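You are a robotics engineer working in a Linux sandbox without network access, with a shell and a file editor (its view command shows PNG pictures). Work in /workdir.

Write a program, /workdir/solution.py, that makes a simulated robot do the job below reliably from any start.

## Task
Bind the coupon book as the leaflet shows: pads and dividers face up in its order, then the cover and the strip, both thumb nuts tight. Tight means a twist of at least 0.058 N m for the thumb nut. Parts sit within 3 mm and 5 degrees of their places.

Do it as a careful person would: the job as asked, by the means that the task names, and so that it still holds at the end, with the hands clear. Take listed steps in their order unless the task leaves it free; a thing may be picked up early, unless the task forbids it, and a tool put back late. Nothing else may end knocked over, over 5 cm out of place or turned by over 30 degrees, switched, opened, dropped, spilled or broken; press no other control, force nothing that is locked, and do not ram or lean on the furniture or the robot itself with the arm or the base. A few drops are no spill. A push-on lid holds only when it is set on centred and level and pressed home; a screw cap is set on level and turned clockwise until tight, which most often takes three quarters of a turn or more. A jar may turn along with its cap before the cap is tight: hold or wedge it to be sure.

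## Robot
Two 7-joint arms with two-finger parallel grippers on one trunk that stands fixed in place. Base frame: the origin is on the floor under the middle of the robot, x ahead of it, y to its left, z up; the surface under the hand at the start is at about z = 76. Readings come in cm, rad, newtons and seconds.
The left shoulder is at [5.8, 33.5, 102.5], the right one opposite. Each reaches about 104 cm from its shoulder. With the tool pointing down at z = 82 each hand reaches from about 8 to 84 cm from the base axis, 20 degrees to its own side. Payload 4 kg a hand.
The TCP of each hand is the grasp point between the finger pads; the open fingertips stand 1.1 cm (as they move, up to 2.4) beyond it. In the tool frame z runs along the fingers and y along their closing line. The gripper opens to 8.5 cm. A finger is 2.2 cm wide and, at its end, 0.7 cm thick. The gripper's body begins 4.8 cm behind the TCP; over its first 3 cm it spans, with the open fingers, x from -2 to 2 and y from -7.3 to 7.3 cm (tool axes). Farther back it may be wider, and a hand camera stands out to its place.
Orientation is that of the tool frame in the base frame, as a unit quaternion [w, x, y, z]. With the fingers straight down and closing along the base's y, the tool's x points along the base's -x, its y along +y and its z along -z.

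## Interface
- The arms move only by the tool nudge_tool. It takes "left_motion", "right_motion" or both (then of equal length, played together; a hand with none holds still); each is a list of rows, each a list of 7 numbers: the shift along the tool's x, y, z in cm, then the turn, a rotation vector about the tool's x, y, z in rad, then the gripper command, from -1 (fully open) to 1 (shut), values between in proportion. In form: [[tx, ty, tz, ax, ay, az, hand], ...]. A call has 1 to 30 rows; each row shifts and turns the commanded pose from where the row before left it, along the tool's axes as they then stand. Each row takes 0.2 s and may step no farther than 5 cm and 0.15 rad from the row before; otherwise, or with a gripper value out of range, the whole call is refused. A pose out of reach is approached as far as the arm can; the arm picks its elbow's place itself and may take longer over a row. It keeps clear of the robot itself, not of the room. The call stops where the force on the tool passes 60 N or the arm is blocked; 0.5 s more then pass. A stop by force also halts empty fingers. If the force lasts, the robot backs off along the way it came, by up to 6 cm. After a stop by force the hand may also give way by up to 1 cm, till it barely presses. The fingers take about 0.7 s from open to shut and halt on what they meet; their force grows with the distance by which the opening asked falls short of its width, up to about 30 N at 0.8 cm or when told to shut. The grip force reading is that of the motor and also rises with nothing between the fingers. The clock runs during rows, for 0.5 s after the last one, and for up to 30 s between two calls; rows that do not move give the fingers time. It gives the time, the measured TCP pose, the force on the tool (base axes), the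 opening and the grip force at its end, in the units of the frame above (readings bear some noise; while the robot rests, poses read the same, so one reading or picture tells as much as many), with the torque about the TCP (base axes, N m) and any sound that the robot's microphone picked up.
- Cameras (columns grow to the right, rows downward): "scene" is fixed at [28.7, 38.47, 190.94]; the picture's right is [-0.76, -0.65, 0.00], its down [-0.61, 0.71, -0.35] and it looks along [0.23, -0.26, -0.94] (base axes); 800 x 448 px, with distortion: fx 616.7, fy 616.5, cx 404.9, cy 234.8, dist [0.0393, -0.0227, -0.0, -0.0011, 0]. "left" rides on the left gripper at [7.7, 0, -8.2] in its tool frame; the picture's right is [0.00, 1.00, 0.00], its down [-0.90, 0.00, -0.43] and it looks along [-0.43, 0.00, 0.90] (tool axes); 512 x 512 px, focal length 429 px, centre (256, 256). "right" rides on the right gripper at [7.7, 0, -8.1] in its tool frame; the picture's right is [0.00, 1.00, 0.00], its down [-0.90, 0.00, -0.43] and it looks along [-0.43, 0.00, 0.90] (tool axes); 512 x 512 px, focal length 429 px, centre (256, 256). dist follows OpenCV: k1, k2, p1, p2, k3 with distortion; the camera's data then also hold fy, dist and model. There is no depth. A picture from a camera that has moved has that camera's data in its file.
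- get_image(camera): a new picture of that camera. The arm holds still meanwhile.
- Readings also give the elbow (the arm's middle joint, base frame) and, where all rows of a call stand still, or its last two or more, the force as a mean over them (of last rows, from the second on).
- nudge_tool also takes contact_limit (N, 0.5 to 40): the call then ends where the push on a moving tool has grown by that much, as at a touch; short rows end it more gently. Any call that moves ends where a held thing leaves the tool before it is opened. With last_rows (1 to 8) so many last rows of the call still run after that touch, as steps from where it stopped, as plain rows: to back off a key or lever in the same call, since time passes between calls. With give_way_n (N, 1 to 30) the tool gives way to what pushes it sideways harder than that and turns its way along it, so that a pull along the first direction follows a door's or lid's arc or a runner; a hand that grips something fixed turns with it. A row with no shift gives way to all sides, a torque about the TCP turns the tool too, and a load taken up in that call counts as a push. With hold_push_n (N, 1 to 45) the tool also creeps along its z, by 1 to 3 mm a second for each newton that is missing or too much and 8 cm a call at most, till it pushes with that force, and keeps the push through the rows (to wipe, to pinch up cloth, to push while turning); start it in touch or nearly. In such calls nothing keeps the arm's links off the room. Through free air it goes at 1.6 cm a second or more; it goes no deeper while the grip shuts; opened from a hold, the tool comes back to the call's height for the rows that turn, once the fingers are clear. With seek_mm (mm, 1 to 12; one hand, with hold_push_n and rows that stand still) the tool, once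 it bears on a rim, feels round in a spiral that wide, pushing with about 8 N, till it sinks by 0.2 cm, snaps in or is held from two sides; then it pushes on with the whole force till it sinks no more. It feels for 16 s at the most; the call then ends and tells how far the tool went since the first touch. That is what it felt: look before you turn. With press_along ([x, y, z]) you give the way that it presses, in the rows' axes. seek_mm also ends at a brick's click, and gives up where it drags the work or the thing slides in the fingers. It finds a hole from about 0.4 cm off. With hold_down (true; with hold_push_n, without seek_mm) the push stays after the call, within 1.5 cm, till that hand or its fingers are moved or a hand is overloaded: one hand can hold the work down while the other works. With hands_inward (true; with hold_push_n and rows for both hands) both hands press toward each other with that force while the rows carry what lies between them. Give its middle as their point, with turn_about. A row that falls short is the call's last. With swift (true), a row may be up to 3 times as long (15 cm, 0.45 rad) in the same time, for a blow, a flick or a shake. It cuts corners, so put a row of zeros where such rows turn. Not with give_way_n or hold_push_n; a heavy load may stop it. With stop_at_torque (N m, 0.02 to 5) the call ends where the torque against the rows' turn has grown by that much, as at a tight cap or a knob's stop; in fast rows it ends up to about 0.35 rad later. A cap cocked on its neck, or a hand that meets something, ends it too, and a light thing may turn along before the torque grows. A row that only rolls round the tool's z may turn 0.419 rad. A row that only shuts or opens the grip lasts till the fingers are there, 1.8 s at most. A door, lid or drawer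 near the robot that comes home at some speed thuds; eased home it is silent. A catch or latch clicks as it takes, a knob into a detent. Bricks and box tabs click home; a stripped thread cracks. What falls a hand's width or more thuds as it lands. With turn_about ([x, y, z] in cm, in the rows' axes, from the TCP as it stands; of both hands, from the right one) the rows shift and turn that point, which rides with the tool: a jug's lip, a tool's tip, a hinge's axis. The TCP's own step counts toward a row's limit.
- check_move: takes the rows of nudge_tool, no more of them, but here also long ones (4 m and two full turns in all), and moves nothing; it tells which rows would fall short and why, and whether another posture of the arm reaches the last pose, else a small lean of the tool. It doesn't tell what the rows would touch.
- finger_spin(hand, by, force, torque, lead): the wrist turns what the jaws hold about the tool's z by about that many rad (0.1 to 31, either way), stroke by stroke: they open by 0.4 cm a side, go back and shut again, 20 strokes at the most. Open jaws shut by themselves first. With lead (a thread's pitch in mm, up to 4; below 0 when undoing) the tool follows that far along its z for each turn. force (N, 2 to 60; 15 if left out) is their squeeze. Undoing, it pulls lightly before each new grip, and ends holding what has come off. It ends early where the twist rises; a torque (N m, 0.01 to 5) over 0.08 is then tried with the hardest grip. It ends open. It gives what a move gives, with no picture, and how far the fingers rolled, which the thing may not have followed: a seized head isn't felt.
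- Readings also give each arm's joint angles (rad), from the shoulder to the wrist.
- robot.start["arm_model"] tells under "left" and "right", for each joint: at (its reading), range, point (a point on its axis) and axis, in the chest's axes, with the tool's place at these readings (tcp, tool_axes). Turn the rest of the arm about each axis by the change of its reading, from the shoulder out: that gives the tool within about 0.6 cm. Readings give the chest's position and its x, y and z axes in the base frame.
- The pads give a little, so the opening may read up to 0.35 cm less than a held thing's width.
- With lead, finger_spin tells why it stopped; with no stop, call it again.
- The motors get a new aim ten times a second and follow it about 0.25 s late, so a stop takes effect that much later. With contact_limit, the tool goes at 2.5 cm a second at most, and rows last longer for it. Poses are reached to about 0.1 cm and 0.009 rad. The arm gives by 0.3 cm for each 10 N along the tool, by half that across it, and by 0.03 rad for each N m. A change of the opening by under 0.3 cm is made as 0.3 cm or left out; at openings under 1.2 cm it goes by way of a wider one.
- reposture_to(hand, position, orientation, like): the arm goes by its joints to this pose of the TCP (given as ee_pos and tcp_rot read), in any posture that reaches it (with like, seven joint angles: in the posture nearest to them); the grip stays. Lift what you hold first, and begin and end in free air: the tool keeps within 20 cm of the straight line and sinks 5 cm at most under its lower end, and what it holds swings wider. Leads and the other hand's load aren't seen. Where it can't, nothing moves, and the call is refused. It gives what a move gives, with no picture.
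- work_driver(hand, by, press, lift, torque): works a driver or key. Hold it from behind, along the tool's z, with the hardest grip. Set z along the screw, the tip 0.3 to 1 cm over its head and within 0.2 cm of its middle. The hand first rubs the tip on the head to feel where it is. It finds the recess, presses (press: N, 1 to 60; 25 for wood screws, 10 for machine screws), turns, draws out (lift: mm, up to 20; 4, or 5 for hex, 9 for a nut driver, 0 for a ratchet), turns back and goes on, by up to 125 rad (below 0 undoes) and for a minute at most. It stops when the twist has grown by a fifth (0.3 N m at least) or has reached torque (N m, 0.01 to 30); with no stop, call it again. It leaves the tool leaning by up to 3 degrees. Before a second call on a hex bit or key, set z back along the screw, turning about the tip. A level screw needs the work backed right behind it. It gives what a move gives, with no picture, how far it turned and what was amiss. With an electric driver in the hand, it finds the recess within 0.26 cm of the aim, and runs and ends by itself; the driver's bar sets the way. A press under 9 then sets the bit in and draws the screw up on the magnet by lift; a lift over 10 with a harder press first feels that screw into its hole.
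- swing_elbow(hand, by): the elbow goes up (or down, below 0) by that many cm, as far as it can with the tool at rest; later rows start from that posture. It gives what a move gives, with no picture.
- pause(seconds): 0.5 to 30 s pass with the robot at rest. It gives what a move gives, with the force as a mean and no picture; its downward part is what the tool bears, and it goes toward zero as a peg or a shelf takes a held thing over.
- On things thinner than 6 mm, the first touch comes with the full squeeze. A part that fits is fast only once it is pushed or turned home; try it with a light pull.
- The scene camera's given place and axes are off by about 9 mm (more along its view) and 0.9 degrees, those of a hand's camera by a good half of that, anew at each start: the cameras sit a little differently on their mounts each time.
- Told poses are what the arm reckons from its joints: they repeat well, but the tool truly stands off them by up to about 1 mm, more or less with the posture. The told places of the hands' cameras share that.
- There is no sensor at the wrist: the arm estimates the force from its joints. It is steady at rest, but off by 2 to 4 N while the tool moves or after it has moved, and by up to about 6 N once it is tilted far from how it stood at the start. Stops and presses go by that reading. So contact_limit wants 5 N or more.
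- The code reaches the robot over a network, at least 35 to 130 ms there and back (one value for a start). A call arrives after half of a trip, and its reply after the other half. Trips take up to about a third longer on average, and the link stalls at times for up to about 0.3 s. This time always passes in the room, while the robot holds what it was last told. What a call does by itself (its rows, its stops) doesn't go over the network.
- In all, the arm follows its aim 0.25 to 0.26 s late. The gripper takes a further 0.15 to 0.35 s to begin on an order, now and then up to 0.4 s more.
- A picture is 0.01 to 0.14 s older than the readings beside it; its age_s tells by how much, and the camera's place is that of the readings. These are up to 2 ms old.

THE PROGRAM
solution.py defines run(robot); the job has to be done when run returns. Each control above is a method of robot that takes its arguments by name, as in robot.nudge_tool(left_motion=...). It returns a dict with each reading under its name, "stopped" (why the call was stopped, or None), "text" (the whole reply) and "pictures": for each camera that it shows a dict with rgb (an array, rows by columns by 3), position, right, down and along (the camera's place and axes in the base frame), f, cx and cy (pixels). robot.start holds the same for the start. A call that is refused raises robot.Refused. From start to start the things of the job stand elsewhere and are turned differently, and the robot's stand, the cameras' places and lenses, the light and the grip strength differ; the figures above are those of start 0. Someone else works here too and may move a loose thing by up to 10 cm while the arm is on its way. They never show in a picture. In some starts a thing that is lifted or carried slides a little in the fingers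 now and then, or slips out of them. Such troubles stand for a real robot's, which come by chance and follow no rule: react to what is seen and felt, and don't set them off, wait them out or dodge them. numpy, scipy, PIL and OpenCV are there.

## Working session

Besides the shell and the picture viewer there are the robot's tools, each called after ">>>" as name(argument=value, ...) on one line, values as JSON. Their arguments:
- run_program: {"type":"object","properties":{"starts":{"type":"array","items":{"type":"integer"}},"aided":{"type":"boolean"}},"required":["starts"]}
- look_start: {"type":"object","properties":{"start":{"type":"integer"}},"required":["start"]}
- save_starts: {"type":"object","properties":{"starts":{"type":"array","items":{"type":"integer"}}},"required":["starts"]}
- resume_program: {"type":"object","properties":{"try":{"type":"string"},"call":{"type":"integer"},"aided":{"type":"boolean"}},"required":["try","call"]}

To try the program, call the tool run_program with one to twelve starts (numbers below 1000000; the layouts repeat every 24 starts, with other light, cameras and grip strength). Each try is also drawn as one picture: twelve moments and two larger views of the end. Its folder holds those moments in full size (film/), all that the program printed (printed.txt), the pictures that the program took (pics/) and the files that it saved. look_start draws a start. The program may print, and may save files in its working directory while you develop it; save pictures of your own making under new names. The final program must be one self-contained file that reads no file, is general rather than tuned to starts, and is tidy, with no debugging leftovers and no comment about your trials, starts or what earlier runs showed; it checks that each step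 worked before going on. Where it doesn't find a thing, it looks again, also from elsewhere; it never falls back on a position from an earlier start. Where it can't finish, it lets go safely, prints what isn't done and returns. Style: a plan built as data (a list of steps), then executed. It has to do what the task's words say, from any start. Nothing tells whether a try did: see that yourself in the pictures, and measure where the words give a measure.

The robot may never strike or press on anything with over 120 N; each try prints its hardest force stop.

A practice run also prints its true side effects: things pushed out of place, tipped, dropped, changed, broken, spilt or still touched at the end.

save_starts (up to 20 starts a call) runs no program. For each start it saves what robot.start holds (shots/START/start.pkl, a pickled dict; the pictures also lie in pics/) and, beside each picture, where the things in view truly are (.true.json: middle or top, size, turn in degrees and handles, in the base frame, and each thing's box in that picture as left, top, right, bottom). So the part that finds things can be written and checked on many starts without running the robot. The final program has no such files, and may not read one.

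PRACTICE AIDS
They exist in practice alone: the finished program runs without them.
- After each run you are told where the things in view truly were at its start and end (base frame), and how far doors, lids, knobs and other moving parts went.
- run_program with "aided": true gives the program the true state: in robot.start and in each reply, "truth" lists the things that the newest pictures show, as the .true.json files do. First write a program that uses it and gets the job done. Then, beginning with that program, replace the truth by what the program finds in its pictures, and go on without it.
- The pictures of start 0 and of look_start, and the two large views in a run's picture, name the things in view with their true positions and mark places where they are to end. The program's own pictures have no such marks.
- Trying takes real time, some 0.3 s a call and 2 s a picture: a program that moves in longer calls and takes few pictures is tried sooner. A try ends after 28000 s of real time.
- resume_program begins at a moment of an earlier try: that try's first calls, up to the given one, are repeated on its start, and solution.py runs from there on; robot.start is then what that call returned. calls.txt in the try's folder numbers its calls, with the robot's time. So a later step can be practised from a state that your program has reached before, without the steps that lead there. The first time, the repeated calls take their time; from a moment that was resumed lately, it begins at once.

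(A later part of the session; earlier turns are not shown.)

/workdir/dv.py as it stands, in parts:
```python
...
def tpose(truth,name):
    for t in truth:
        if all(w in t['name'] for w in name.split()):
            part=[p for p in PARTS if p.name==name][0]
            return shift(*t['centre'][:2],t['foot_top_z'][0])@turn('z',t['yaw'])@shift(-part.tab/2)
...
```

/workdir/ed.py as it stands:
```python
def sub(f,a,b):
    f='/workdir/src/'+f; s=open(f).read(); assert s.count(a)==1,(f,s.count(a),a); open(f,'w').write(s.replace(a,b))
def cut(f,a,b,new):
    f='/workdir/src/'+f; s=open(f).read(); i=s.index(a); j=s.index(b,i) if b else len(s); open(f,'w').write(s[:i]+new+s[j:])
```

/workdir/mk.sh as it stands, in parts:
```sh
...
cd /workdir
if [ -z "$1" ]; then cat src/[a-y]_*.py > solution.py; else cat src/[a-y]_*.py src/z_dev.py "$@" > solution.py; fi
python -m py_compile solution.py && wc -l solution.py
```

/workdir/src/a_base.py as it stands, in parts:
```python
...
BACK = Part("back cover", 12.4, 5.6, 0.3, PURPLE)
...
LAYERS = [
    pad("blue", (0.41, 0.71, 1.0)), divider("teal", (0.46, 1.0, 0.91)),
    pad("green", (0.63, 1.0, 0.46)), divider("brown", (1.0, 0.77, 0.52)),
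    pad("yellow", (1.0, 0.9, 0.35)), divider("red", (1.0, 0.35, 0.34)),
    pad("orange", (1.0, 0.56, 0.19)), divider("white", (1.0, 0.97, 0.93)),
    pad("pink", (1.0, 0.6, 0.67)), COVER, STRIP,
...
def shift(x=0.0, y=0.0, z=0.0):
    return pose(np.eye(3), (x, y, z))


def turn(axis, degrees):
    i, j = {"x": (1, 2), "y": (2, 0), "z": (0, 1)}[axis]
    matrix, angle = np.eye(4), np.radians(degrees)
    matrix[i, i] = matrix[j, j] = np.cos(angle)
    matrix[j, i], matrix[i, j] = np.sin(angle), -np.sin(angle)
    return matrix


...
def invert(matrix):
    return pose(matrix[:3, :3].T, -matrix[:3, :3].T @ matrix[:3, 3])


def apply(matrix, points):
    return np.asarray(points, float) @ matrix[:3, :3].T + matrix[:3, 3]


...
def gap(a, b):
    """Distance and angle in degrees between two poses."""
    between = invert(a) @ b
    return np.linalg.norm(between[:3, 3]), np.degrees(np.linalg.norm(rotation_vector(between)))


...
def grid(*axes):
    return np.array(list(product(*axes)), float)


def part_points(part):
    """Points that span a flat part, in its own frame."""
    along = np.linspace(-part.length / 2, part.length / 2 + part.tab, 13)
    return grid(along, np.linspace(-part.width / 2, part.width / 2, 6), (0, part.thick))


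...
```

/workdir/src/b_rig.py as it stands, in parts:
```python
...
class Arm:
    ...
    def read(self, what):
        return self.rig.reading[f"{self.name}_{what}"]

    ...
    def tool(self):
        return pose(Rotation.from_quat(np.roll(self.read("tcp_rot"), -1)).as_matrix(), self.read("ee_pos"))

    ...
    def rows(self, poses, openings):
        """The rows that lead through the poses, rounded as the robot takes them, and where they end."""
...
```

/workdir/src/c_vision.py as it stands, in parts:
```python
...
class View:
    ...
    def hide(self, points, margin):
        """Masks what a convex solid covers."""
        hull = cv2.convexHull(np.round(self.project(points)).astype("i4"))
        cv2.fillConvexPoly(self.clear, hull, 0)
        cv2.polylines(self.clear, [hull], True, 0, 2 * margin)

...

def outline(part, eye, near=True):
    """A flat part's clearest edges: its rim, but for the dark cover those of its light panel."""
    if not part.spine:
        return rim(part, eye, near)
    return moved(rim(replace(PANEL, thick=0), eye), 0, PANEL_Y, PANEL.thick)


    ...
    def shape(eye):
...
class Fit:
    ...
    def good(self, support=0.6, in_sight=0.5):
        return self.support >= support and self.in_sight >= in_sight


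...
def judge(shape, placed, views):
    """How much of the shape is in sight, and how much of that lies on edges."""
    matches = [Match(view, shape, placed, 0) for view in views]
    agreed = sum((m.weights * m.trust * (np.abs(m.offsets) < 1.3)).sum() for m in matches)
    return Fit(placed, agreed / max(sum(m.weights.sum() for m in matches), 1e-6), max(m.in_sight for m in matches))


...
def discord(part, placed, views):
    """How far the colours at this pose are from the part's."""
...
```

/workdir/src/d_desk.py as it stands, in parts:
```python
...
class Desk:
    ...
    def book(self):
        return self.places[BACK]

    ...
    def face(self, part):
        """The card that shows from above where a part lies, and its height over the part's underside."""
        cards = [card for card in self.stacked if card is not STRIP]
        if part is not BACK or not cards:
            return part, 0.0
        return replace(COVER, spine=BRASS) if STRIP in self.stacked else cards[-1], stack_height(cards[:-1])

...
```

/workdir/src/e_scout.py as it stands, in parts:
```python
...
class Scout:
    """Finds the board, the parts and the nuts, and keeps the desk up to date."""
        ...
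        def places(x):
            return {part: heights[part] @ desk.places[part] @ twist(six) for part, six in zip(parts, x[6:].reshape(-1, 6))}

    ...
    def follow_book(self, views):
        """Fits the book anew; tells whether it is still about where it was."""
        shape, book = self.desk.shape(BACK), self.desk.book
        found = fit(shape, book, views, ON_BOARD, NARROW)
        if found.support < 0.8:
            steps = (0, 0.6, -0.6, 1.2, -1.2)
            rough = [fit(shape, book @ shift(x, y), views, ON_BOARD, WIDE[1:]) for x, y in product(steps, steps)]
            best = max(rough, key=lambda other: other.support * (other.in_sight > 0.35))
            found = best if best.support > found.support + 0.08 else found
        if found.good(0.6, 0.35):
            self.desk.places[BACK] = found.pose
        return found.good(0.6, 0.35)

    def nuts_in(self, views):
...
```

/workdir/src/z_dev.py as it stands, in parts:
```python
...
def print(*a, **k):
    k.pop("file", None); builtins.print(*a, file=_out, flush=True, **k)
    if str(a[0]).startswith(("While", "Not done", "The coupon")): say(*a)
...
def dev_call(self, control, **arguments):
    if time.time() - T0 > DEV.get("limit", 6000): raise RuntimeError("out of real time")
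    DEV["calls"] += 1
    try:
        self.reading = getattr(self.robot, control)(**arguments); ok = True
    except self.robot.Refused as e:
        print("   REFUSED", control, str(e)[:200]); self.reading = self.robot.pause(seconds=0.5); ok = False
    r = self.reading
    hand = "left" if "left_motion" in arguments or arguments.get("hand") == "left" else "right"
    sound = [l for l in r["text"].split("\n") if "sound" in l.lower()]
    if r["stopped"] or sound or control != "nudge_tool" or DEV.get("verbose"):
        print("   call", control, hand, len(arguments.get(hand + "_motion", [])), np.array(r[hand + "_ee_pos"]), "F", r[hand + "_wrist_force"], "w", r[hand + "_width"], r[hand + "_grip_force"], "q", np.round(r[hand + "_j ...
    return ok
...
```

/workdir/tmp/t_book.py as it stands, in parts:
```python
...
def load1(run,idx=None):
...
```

```bash
cd /workdir; cat src/f_plan.py; cat tmp/t_book2.py; nproc
```

```text
# ---------------------------------------------------------------- choosing grasps
# A hold is the tool's pose in the frame of the thing that it holds.

APPROACH = 8.0
CARD_PLAY, NUT_PLAY, SQUEEZE = 1.0, 1.5, 0.9
HOVER, NUT_GRIP_HEIGHT = POST_HEIGHT + 1.6, 0.3
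NUT_OPENING, STROKE = 2 * NUT_RADIUS + NUT_PLAY, 167
GRAZE, DEAREST = 0.25, 16


@dataclass
class Grasp:
    arm: Arm
    hold: np.ndarray
    width: float
    play: float
    source: np.ndarray
    spin: float = 0.0

    @property
    def opening(self):
        return self.width + self.play


def fingertips(width, outer=True):
    """The corners of both fingertips round a thing of this width, in the tool frame."""
    return grid((-1.1, 1.1), np.array([-1, 1]) * (width / 2 + 0.7 * outer), (fingertip(width),))


def overhang(hold, width):
    """How far the fingertips reach below the underside of what they hold."""
    return max(-apply(hold, np.vstack([fingertips(width), fingertips(width, False)]))[:, 2].min(), 0)


def aimed(orientation, width, placed, tips_at, through, floor=BOARD_TOP + 0.1):
    """The hold with the higher fingertip at tips_at, or as low as the floor allows, whose axis meets a point.

    Also returns the height of that fingertip in the thing's frame.
    """
    higher = apply(orientation, fingertips(width, False))[:, 2].reshape(2, 2).min(0).max()
    for _ in range(2):
        z = tips_at - higher
        axis = orientation[:3, 2]
        hold = shift(*(np.array(through) + axis * (z - through[2]) / axis[2])) @ orientation
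        lowest = apply(placed @ hold, np.vstack([fingertips(width), fingertips(width, False)]))[:, 2].min()
        tips_at += max(floor - lowest, 0) / placed[2, 2]
    return hold, z + higher


def card_options():
    """Ways to take a flat part across its width, with what speaks against each.

    The fingertips reach under the part, stay beside it, or graze what it lies on with their corners.
    """
    for side, offset, tilt, roll, skew, (depth, extra) in product(
            (180, 0), (0, 0.7, -0.7, 2.5, -2.5, 4.5, -4.5), (0, 12, -12, 24, -24, 35, -35, 45, -45),
            (0, 3, -3, 5, -5, 7, -7, 10, -10), (0, 10, -10), (("under", 0), ("beside", 2), ("grazing", 3))):
        toward_camera = offset * np.cos(np.radians(side)) > 1
        cost = (0.05 * abs(tilt) + 0.4 * abs(roll) + 0.3 * abs(offset) + 0.4 * abs(skew) + 1.5 * toward_camera
                + 0.3 * (side == 0) + extra)
        if cost < 11 and (depth != "grazing" or abs(tilt) > 20 and not skew):
            yield cost, (side, offset, tilt, roll, skew, depth)


def nut_options():
    for yaw, tilt, offset in product(range(0, 360, 10), (0, 15, -15, 30, -30), (0, 0.5, -0.5)):
        yield 0.08 * abs(tilt) + 4 * abs(offset), (yaw, tilt, offset)


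def hover_place(book, hold, height):
    """Where a thing waits in front of the posts so that the camera sees both it and them."""
    return book @ shift(-2.5 * np.sign(hold[0, 0]), -4.0, height)


def cheapest_first(options, rate):
    """Yields plans by cost; each option has a cost of its own, and rate lists its plans with what they add."""
    plans = []
    for cost, option in sorted(options, key=lambda pair: pair[0]):
        while plans and plans[0][0] <= cost:
            yield plans.pop(0)[1]
        plans = sorted(plans + [(cost + extra, plan) for extra, plan in rate(*option)], key=lambda pair: pair[0])
    yield from (plan for _, plan in plans)


class Planner:
    """Chooses how the hands take, put and hold things."""

    def __init__(self, rig, desk):
        self.rig, self.desk = rig, desk

    def strain(self, arm, tools):
        """What speaks against the arm at these poses; infinite if it can't get there."""
        spare = min(arm.reach_to_spare(tool) for tool in tools)
        if not arm.calibrated or spare < 0.3 or not all(arm.reaches(tool, bend=12) for tool in tools):
            return np.inf
        return (0.3 * max(2.5 - spare, 0) + 0.02 * max(max(abs(arm.winding(tool)) for tool in tools) - 90, 0)
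                + 0.05 * max(25 - min(arm.wrist_bend(tool) for tool in tools), 0) + 0.7 * arm.is_resting())

    def crowding(self, tool, width, play, boxes):
        """What speaks against the hand's coming in to this pose; infinite if it would touch something."""
        way_in = [tool @ shift(z=-back) for back in (0, 0.5, 1, 2, 3.5, 5.5, APPROACH)]
        spots = [apply(tool, hand_points(width))] + [apply(step, hand_points(width + play)) for step in way_in]
        room = distances(np.vstack(spots), boxes).min()
        posts = apply(invert(tool), [self.desk.post(side, POST_HEIGHT)[:3, 3] for side in SIDES])
        under_palm = (posts[:, 2] < -4.2) & (np.abs(posts[:, 0]) < 2.7) & (np.abs(posts[:, 1]) < 7.5)
        if room < 0.04 or under_palm.any() or np.vstack(spots)[:, 2].min() < BOARD_TOP + 0.04:
            return np.inf
        return 5 * max(0.6 - room, 0)

    def card_grasps(self, part):
        desk, placed = self.desk, self.desk.places[part]
        boxes = desk.obstacles(but=part)

        def rate(side, offset, tilt, roll, skew, depth):
            orientation = turn("x", roll) @ turn("z", side) @ FLIP @ turn("y", tilt)
            tips_at = {"under": -0.3 - abs(tilt) / 150 + abs(roll) / 40, "beside": 0.06, "grazing": 0.1 - GRAZE}[depth]
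            give = GRAZE * (depth == "grazing")
            hold, tips_at = aimed(orientation, part.width, placed, tips_at, (offset, 0, part.thick / 2), BOARD_TOP + 0.1 - give)
            source = placed @ shift(offset) @ turn("z", skew) @ shift(-offset)
            pick = source @ hold
            put = desk.seat(part) @ shift(z=overhang(hold, part.width) + 0.1) @ hold
            tools = [pick, pick @ shift(z=-APPROACH), put, desk.book @ shift(0, BACK.hole_y - part.hole_y, HOVER) @ hold,
                     hover_place(desk.book, hold, HOVER) @ hold]
            bite = part.thick - tips_at
            strains = {arm: self.strain(arm, tools) if bite > 0.2 else np.inf for arm in self.rig.arms}
            if min(strains.values()) == np.inf:
                return []
            cost = 40 * max(min(part.thick + 0.15, 0.45) - bite, 0)
            cost += self.crowding(shift(z=give) @ pick, part.width, CARD_PLAY, boxes)
            cost += self.crowding(put, part.width, CARD_PLAY, boxes) if cost < np.inf else 0
            return [(cost + strain, Grasp(arm, hold, part.width, CARD_PLAY, source))
                    for arm, strain in strains.items() if cost + strain < DEAREST]

        return cheapest_first(card_options(), rate)

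    def drags(self, part):
        """Ways to slide a part by a fingertip to where it lies flat and free: the arm, its pose on the part, the shift."""
        desk, placed = self.desk, self.desk.places[part]
        boxes, points = desk.obstacles(but=part), apply(placed, part_points(part))
        flat = shift(z=BOARD_TOP + 0.1 - placed[2, 3]) @ level(placed)
        berth = apply(flat, part_points(replace(part, length=part.length + 0.6, width=part.width + 4)))
        leaning = min(distances(points, boxes).min(), 0) - 0.1
        downhill = -np.sign(placed[2, 1])
        posts = np.array([desk.post(side, height)[:3, 3] for side in SIDES for height in np.arange(0, POST_HEIGHT, 0.05)])

        def rate(distance, direction):
            way = apply(turn("z", direction), (distance, 0, 0))
            on_board = np.abs(apply(invert(desk.board), berth + way)[:, :2]) < (BOARD_LENGTH / 2, BOARD_WIDTH / 2 + 1)
            if not on_board.all() or distances(berth + way, boxes).min() < 0.1:
                return []
            if any(distances(points + share * way, boxes).min() < leaning for share in np.linspace(0, 1, 12)):
                return []
            plans = []
            for arm, yaw in product(self.rig.arms, (0, 90, 180, 270)):
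                orientation = turn("x", -12 * downhill) @ turn("z", yaw) @ FLIP
                corners = apply(orientation, fingertips(0))
                heel = corners[np.argsort(corners[:, 2])[:2]].mean(0)
                tool = placed @ shift(*np.array([0, 1.5 * downhill, part.thick + 0.1]) - heel) @ orientation
                tools = [shift(*share * way) @ tool for share in (0, 0.3, 0.6, 1)] + [shift(z=APPROACH) @ tool]
                if clearance(tools, hand_points(0), boxes).min() > 0.05:
                    plans.append((self.strain(arm, tools), (arm, tool, way)))
            return sorted((plan for plan in plans if plan[0] < np.inf), key=lambda pair: pair[0])[:1]

        hooked = distances(posts, [part_box(part, placed)]).min() < 0
        options = [] if hooked else product(np.arange(1.5, 24, 1.5), range(0, 360, 15))
        return cheapest_first([(option[0], option) for option in options], rate)

    def nut_grasps(self, nut, side):
        desk, width = self.desk, 2 * NUT_RADIUS
        boxes = desk.obstacles(but=nut)

        def rate(yaw, tilt, offset):
            source = nut @ turn("z", yaw)
            hold, _ = aimed(FLIP @ turn("y", tilt), width, source, NUT_GRIP_HEIGHT - abs(tilt) / 200, (offset, 0, 0.6))
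            pick, plans = source @ hold, []
            for arm in self.rig.arms:
                cost = self.strain(arm, [pick, pick @ shift(z=-APPROACH)])
                cost += self.crowding(pick, width, NUT_PLAY, boxes) if cost < np.inf else 0
                for spin in range(0, 360, 30) if cost < np.inf else ():
                    put = desk.post(side, NUT_ENTRY) @ turn("z", spin) @ hold
                    tools = [put, shift(z=3) @ put, desk.post(side, HOVER) @ shift(0, -2.5) @ turn("z", spin) @ hold]
                    inward = 0.5 * (1 + side * np.cos(np.radians(spin)))
                    swing = abs(arm.winding(put) - arm.winding(pick)) / 100
                    total = cost + self.strain(arm, tools) + inward + swing
                    if total < np.inf and clearance(tools, hand_points(NUT_OPENING), desk.backdrop()).min() > 1.5:
                        plans.append((total, Grasp(arm, hold, width, NUT_PLAY, source, spin)))
            return sorted(plans, key=lambda pair: pair[0])[:1]

        return cheapest_first(nut_options(), rate)

    def wrench_pose(self, arm, side, winding):
        """The upright tool round the nut on a post, its fingertips just over the strip."""
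        height = stack_height(self.desk.stacked) + 0.25 + fingertip(2 * NUT_RADIUS)
        position = self.desk.post(side, height)[:3, 3]
        return shift(*position) @ turn("z", bearing(position - arm.shoulder) + winding) @ FLIP

    def stroke_ends(self, arm, side):
        """The windings from and to which the hand can turn a nut without nearing what stands behind the board."""
        windings = np.arange(126, -127, -6)
        tools = [self.wrench_pose(arm, side, winding) for winding in windings]
        free = clearance(tools, hand_points(NUT_OPENING), self.desk.backdrop()) > 1
        longest = max((windings[run[free[run]]] for run in np.split(np.arange(len(free)), np.flatnonzero(~free))), key=len)
        if len(longest) < 10:
            raise Trouble("the hand has no room to turn")
        half = min(STROKE, np.ptp(longest)) / 2
        middle = np.clip(0, longest[-1] + half, longest[0] - half)
        return middle + half, middle - half

    def pressing_poses(self, side):
        """For a nut: the arm that turns it, and poses in which the other one holds the book down, the roomiest first."""
        desk, top = self.desk, stack_height(self.desk.stacked[:-1])
        boxes, points = desk.obstacles(), hand_points(0)

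        def rate(turner, y, azimuth, tilt, camera):
            holder, wrench = self.rig.other(turner), self.wrench_pose(turner, side, 0)
            orientation = turn("z", azimuth) @ turn("y", tilt) @ turn("z", camera) @ FLIP
            heel = apply(orientation, (0, 0, fingertip(0)) + np.array([0, 0.7, 0]) * -np.sign(orientation[2, 1]))
            tool = desk.book @ shift(*np.array([-side * 5.0, y, top + 0.4]) - heel) @ orientation
            if not (turner.calibrated and turner.reaches(wrench, 0.1, 12) and holder.reaches(tool, 1) and holder.reaches(shift(z=5) @ tool, 1)):
                return []
            if clearance([tool], points, boxes)[0] < 0.05:
                return []
            local = apply(tool, points) - wrench[:3, 3]
            swept = np.interp(local[:, 2], (0, 2.7, 4.8, 7, 11.5, 13), (2.4, 4.7, 7.3, 10.5, 10.5, 4.8))
            hands_apart = (np.linalg.norm(local[:, :2], axis=1) - swept).min()
            arms_apart = np.linalg.norm(holder.skeleton(tool)[:, None] - turner.skeleton(wrench), axis=2).min() - 11
            cost = (20 / max(hands_apart, 0.1) + 20 / max(arms_apart, 0.1) + 0.5 * max(2 - turner.reach_to_spare(wrench), 0)
                    + 0.05 * max(50 - holder.wrist_bend(tool), 0) + 0.02 * max(abs(holder.winding(tool)) - 90, 0))
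            return [(cost, (turner, tool))]

        options = product(self.rig.arms, (-1.6,), range(0, 360, 15), (45, 55, 63), (90, -90))
        return cheapest_first([(0, option) for option in options], rate)
exec(open('/workdir/tmp/t_book.py').read().split("if __name__")[0])
rng=np.random.default_rng(0); rows=[]; far=[]; hc=[]
for run in sys.argv[1:]:
    d,rig,get=load1(run)
    for i,l in enumerate(d['log']):
        who=l['tag'].split(':')[1]
        if who=='pick':
            v,desk,S=get(i); p=LAYERS[S['stacked']]; T=tpose(v.truth,p.name)
            if T is not None and not p.spine and p.hole_y:
                f=fit(part_shape(p),T,[v],SETTLED,NARROW); hc.append((hole_contrast(p,f.pose,[v]),hole_contrast(p,f.pose@turn('z',180),[v]),run[4:],p.name))
        if who not in('sight','cap','set_nut','man_book'): continue
        v,desk,S=get(i); T=tpose(v.truth,'back cover')
        if T is None: continue
        if S['hold'] is not None:
            P=v.tool@invert(S['hold'])
            if who=='sight':
                if P[2,3]<82.5: continue
                v.hide(apply(P,part_points(LAYERS[S['stacked']])),4)
            else: v.hide(apply(P,grid((-.8,.8),(-.8,.8),(0,1.2))),2)
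        sc=Scout(rig,desk,None); B=desk.book; o=[]
        for mag in (0,1.0,4.0) if (S['stacked']>9 or i%3==0) else (0,):
            a=rng.uniform(0,6.3); desk.places[BACK]=B@shift(mag*np.cos(a),mag*np.sin(a))@turn('z',mag*rng.normal()*2); ok=sc.follow_book([v]); e=max(np.linalg.norm((apply(desk.book,(x,1.8,0))-apply(T,(x,1.8,0)))[:2]) for x in(-4,4)); s=judge(desk.shape(BACK),desk.book,[v]).support
            rows.append((mag,ok,e,s,S['stacked'],run[4:],i))
for mag in (0,1.0,4.0):
    R=[r for r in rows if r[0]==mag]; ok=[r for r in R if r[1]]
    print(mag,len(R),'ok',len(ok),'err pct',np.percentile([r[2] for r in ok] or [0],[50,90,100]),'support',np.percentile([r[3] for r in ok] or [0],[0,5,50]))
    print('   bad',[(r[5],r[6],r[4],r[1],round(r[2],2),round(r[3],2)) for r in R if (r[1] and r[2]>.25) or (not r[1] and mag<2)][:12])
print('holes worst',[(round(a,2),round(b,2),r,p) for a,b,r,p in sorted(hc,key=lambda h:h[0]-h[1])[:6]])
2
```

```bash
cd /workdir; ls runs | tail -8; cat tmp/t_book.py | head -40; time python tmp/t_book2.py $(cd runs; ls -d 025_*) 2>&1 | tail -12
```

```text
024_start8
025_start0
025_start14
025_start2
025_start4
025_start6
025_start9
026_start14
exec(open('/workdir/dv.py').read())
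def state(d,i,desk=None):
    S=pickle.loads(d['log'][i]['state']); desk=Desk(); P={p.name:p for p in PARTS}
    desk.board,desk.rails,desk.nuts,desk.nuts_on=S['board'],S['rails'],S['nuts'],S['nuts_on']; desk.stacked=LAYERS[:S['stacked']]; desk.places={P[n]:v for n,v in S['places'].items()}; return desk,S
def load1(run,idx=None):
    d=pickle.load(open(f'/workdir/runs/{run}/log.pkl','rb')); rig=Rig(FakeRobot(d['start']))
    def get(i):
        l=d['log'][i]; rig.reading=l['reading']; arm=rig.arms[l['hand']=='right']; p=dict(l['picture']); p['rgb']=cv2.imdecode(p['rgb'],1)
        arm.mount_error=l['error']; arm.calibrated=not np.allclose(l['error'],np.eye(4))
        v=View(p,arm); v.tag=l['tag']; v.truth=l['truth']; desk,S=state(d,i)
        if desk.board is not None: v.balance(desk.board)
        return v,desk,S
    return d,rig,get
if __name__=='__main__':
    ims=[]
    for run,i in (('025_start2',61),('025_start14',76),('025_start0',71),('025_start6',66),('025_start4',35),('025_start14',75)):
        d,rig,get=load1(run); v,desk,S=get(i); f=fit(desk.shape(BACK),desk.book,[v],ON_BOARD,NARROW); print(f.support)
        ims.append(draw(v,[(desk.shape(BACK),f.pose,(0,255,0))]))
    sheet(ims,3)
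0 92 ok 91 err pct [0.09 0.17 0.22] support [0.63 0.66 0.88]
   bad [('start6', 66, 11, np.False_, np.float64(1.31), np.float64(0.34))]
1.0 46 ok 43 err pct [0.12 0.18 0.22] support [0.64 0.65 0.81]
   bad [('start14', 68, 10, np.False_, np.float64(1.17), np.float64(0.09)), ('start14', 71, 10, np.False_, np.float64(0.9), np.float64(0.18)), ('start6', 66, 11, np.False_, np.float64(2.28), np.float64(0.31))]
4.0 46 ok 8 err pct [4.48 5.21 5.39] support [0.62 0.62 0.68]
   bad [('start0', 36, 5, np.True_, np.float64(5.14), np.float64(0.68)), ('start0', 71, 11, np.True_, np.float64(2.83), np.float64(0.63)), ('start14', 63, 9, np.True_, np.float64(4.11), np.float64(0.7)), ('start14', 70, 10, np.True_, np.float64(5.39), np.float64(0.68)), ('start2', 36, 5, np.True_, np.float64(4.78), np.float64(0.72)), ('start2', 60, 11, np.True_, np.float64(4.81), np.float64(0.7)), ('start6', 36, 5, np.True_, np.float64(3.99), np.float64(0.62)), ('start9', 54, 7, np.True_, np.float64(4.18), np.float64(0.68))]
holes worst [(np.float32(0.68), np.float32(0.02), 'start4', 'brown divider'), (np.float32(0.8), np.float32(0.01), 'start14', 'brown divider'), (np.float32(0.95), np.float32(0.01), 'start4', 'teal divider'), (np.float32(0.99), np.float32(0.02), 'start2', 'red divider'), (np.float32(1.01), np.float32(0.03), 'start0', 'red divider'), (np.float32(1.05), np.float32(0.01), 'start6', 'red divider')]
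real	0m54.202s
user	0m53.679s
sys	0m0.284s
```

```bash
cd /workdir; cat > tmp/t_book3.py <<'E'
exec(open('/workdir/tmp/t_book.py').read().split("if __name__")[0])
rng=np.random.default_rng(1); rows=[]
def cross(shape):
    def f(eye):
        e=shape(eye); return e[np.abs(e[:,3])<0.5]
    return f
for run in sys.argv[1:]:
    d,rig,get=load1(run)
    for i,l in enumerate(d['log']):
        who=l['tag'].split(':')[1]
        if who not in('sight','cap','set_nut','man_book'): continue
        v,desk,S=get(i); T=tpose(v.truth,'back cover')
        if T is None: continue
        if S['hold'] is not None:
            P=v.tool@invert(S['hold'])
            if who=='sight':
                if P[2,3]<82.5: continue
                v.hide(apply(P,part_points(LAYERS[S['stacked']])),4)
            else: v.hide(apply(P,grid((-.8,.8),(-.8,.8),(0,1.2))),2)
        sc=Scout(rig,desk,None); B=desk.book; o=[]
        for mag in (0,1.0,3.0,5.0) if (S['stacked']>9 or i%2==0) else (0,):
            a=rng.uniform(0,6.3) if mag!=3 else rng.choice([0,np.pi]); desk.places[BACK]=B@shift(mag*np.cos(a),mag*np.sin(a))@turn('z',mag*rng.normal()*2*(mag!=3)); B1=desk.book; ok=sc.follow_book([v]); e=max(np.linalg.norm((apply(desk.book,(x,1.8,0))-apply(T,(x,1.8,0)))[:2]) for x in(-4,4)); s=judge(desk.shape(BACK),desk.book,[v]).support
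            c=judge(cross(desk.shape(BACK)),desk.book,[v]); face,rise=desk.face(BACK); dc=discord(face,desk.book@shift(z=rise),[v])
            rows.append((mag,bool(ok),e,s,c.support,c.in_sight,dc,gap(B1,desk.book)[0],S['stacked'],run[4:],i))
pickle.dump(rows,open('tmp/rows.pkl','wb'))
G=[r for r in rows if r[1] and r[2]<.3]; F=[r for r in rows if r[1] and r[2]>=.3]
print(len(G),len(F)); 
for k,n in((3,'sup'),(4,'cross'),(5,'crosssight'),(6,'disc')): print(n,np.percentile([r[k] for r in G],[0,2,10,50,90,98,100]))
for r in sorted(G,key=lambda r:r[4])[:6]: print('G',np.array(r[:9],float),r[9:])
for r in F: print('F',np.array(r[:9],float),r[9:])
E
time python tmp/t_book3.py $(cd runs; ls -d 025_*) 2>&1 | tail -50
```

```text
163 9
sup [0.63 0.64 0.71 0.85 0.97 0.98 0.99]
cross [0.58 0.6  0.71 0.92 1.   1.   1.  ]
crosssight [0.17 0.45 0.64 0.89 0.93 1.   1.  ]
disc [0.01 0.01 0.02 0.06 0.15 0.44 0.44]
G [ 0.    1.    0.15  0.68  0.58  0.83  0.06  0.09 10.  ] ('start2', 56)
G [ 1.    1.    0.12  0.74  0.58  0.9   0.08  0.96 10.  ] ('start14', 71)
G [ 0.    1.    0.16  0.64  0.59  0.94  0.07  0.04 11.  ] ('start14', 76)
G [ 1.    1.    0.16  0.64  0.59  0.94  0.07  1.04 11.  ] ('start14', 76)
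G [ 1.    1.    0.15  0.7   0.62  0.83  0.06  1.08 10.  ] ('start2', 56)
G [ 1.    1.    0.18  0.78  0.62  0.9   0.08  1.01 10.  ] ('start14', 68)
F [1.   1.   0.62 0.65 0.65 0.92 0.13 1.36 4.  ] ('start0', 32)
F [ 3.    1.    1.93  0.68  0.27  0.5   0.08  1.01 11.  ] ('start0', 70)
F [ 3.    1.    2.85  0.63  0.21  0.5   0.06  0.13 11.  ] ('start0', 71)
F [5.   1.   5.9  0.78 0.03 0.13 0.47 1.55 1.  ] ('start14', 30)
F [ 5.    1.    5.32  0.7   0.04  0.21  0.2   1.44 10.  ] ('start14', 69)
F [ 5.    1.    5.76  0.67  0.16  0.23  0.19  1.82 10.  ] ('start2', 56)
F [3.   1.   1.15 0.62 0.78 0.46 1.   2.23 2.  ] ('start4', 26)
F [1.   1.   0.41 0.66 0.8  0.88 0.1  0.94 8.  ] ('start6', 48)
F [5.   1.   5.12 0.68 0.22 0.25 0.18 0.17 5.  ] ('start9', 46)
real	1m50.550s
user	1m48.065s
sys	0m0.222s
```

```bash
cd /workdir; cat > /tmp/e1.py <<'E'
from ed import *
sub('e_scout.py','''        if found.good(0.6, 0.35):
            self.desk.places[BACK] = found.pose
        return found.good(0.6, 0.35)
''','''        sure = (found.good(0.6 if gap(found.pose, book)[0] < 0.3 else 0.72, 0.35)
                and judge(lambda eye: crosswise(shape(eye)), found.pose, views).support > 0.45)
        if sure:
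            self.desk.places[BACK] = found.pose
        return sure
''')
sub('c_vision.py','''def outline(part, eye, near=True):''','''def crosswise(edges):
    """The edges that tell where a long thing ends."""
    return edges[np.abs(edges[:, 3]) < 0.5]


def outline(part, eye, near=True):''')
sub('z_dev.py','DEV.get("limit", 6000)','DEV.get("limit", 6600)')
E
PYTHONPATH=. python /tmp/e1.py; ./mk.sh tmp/x_none.py; python tmp/t_book2.py 025_start0 025_start6 | head -7
```

```text
2009 solution.py
0 33 ok 32 err pct [0.1  0.17 0.22] support [0.63 0.66 0.91]
   bad [('start6', 66, 11, np.False_, np.float64(1.31), np.float64(0.34))]
1.0 19 ok 12 err pct [0.12 0.19 0.4 ] support [0.62 0.68 0.81]
   bad [('start0', 64, 11, np.False_, np.float64(1.17), np.float64(0.18)), ('start0', 65, 11, np.False_, np.float64(1.19), np.float64(0.38)), ('start6', 48, 8, np.False_, np.float64(0.85), np.float64(0.22)), ('start6', 56, 10, np.False_, np.float64(1.06), np.float64(0.11)), ('start6', 60, 11, np.False_, np.float64(1.06), np.float64(0.1)), ('start6', 61, 11, np.False_, np.float64(1.11), np.float64(0.22)), ('start6', 63, 11, np.False_, np.float64(1.35), np.float64(0.28)), ('start6', 66, 11, np.True_, np.float64(0.4), np.float64(0.62))]
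4.0 19 ok 0 err pct [0. 0. 0.] support [0. 0. 0.]
   bad []
holes worst [(np.float32(1.01), np.float32(0.03), 'start0', 'red divider'), (np.float32(1.05), np.float32(0.01), 'start6', 'red divider'), (np.float32(1.32), np.float32(0.01), 'start6', 'teal divider'), (np.float32(1.72), np.float32(0.09), 'start6', 'orange pad'), (np.float32(1.66), np.float32(0.02), 'start0', 'teal divider'), (np.float32(1.7), np.float32(0.02), 'start0', 'brown divider')]
```

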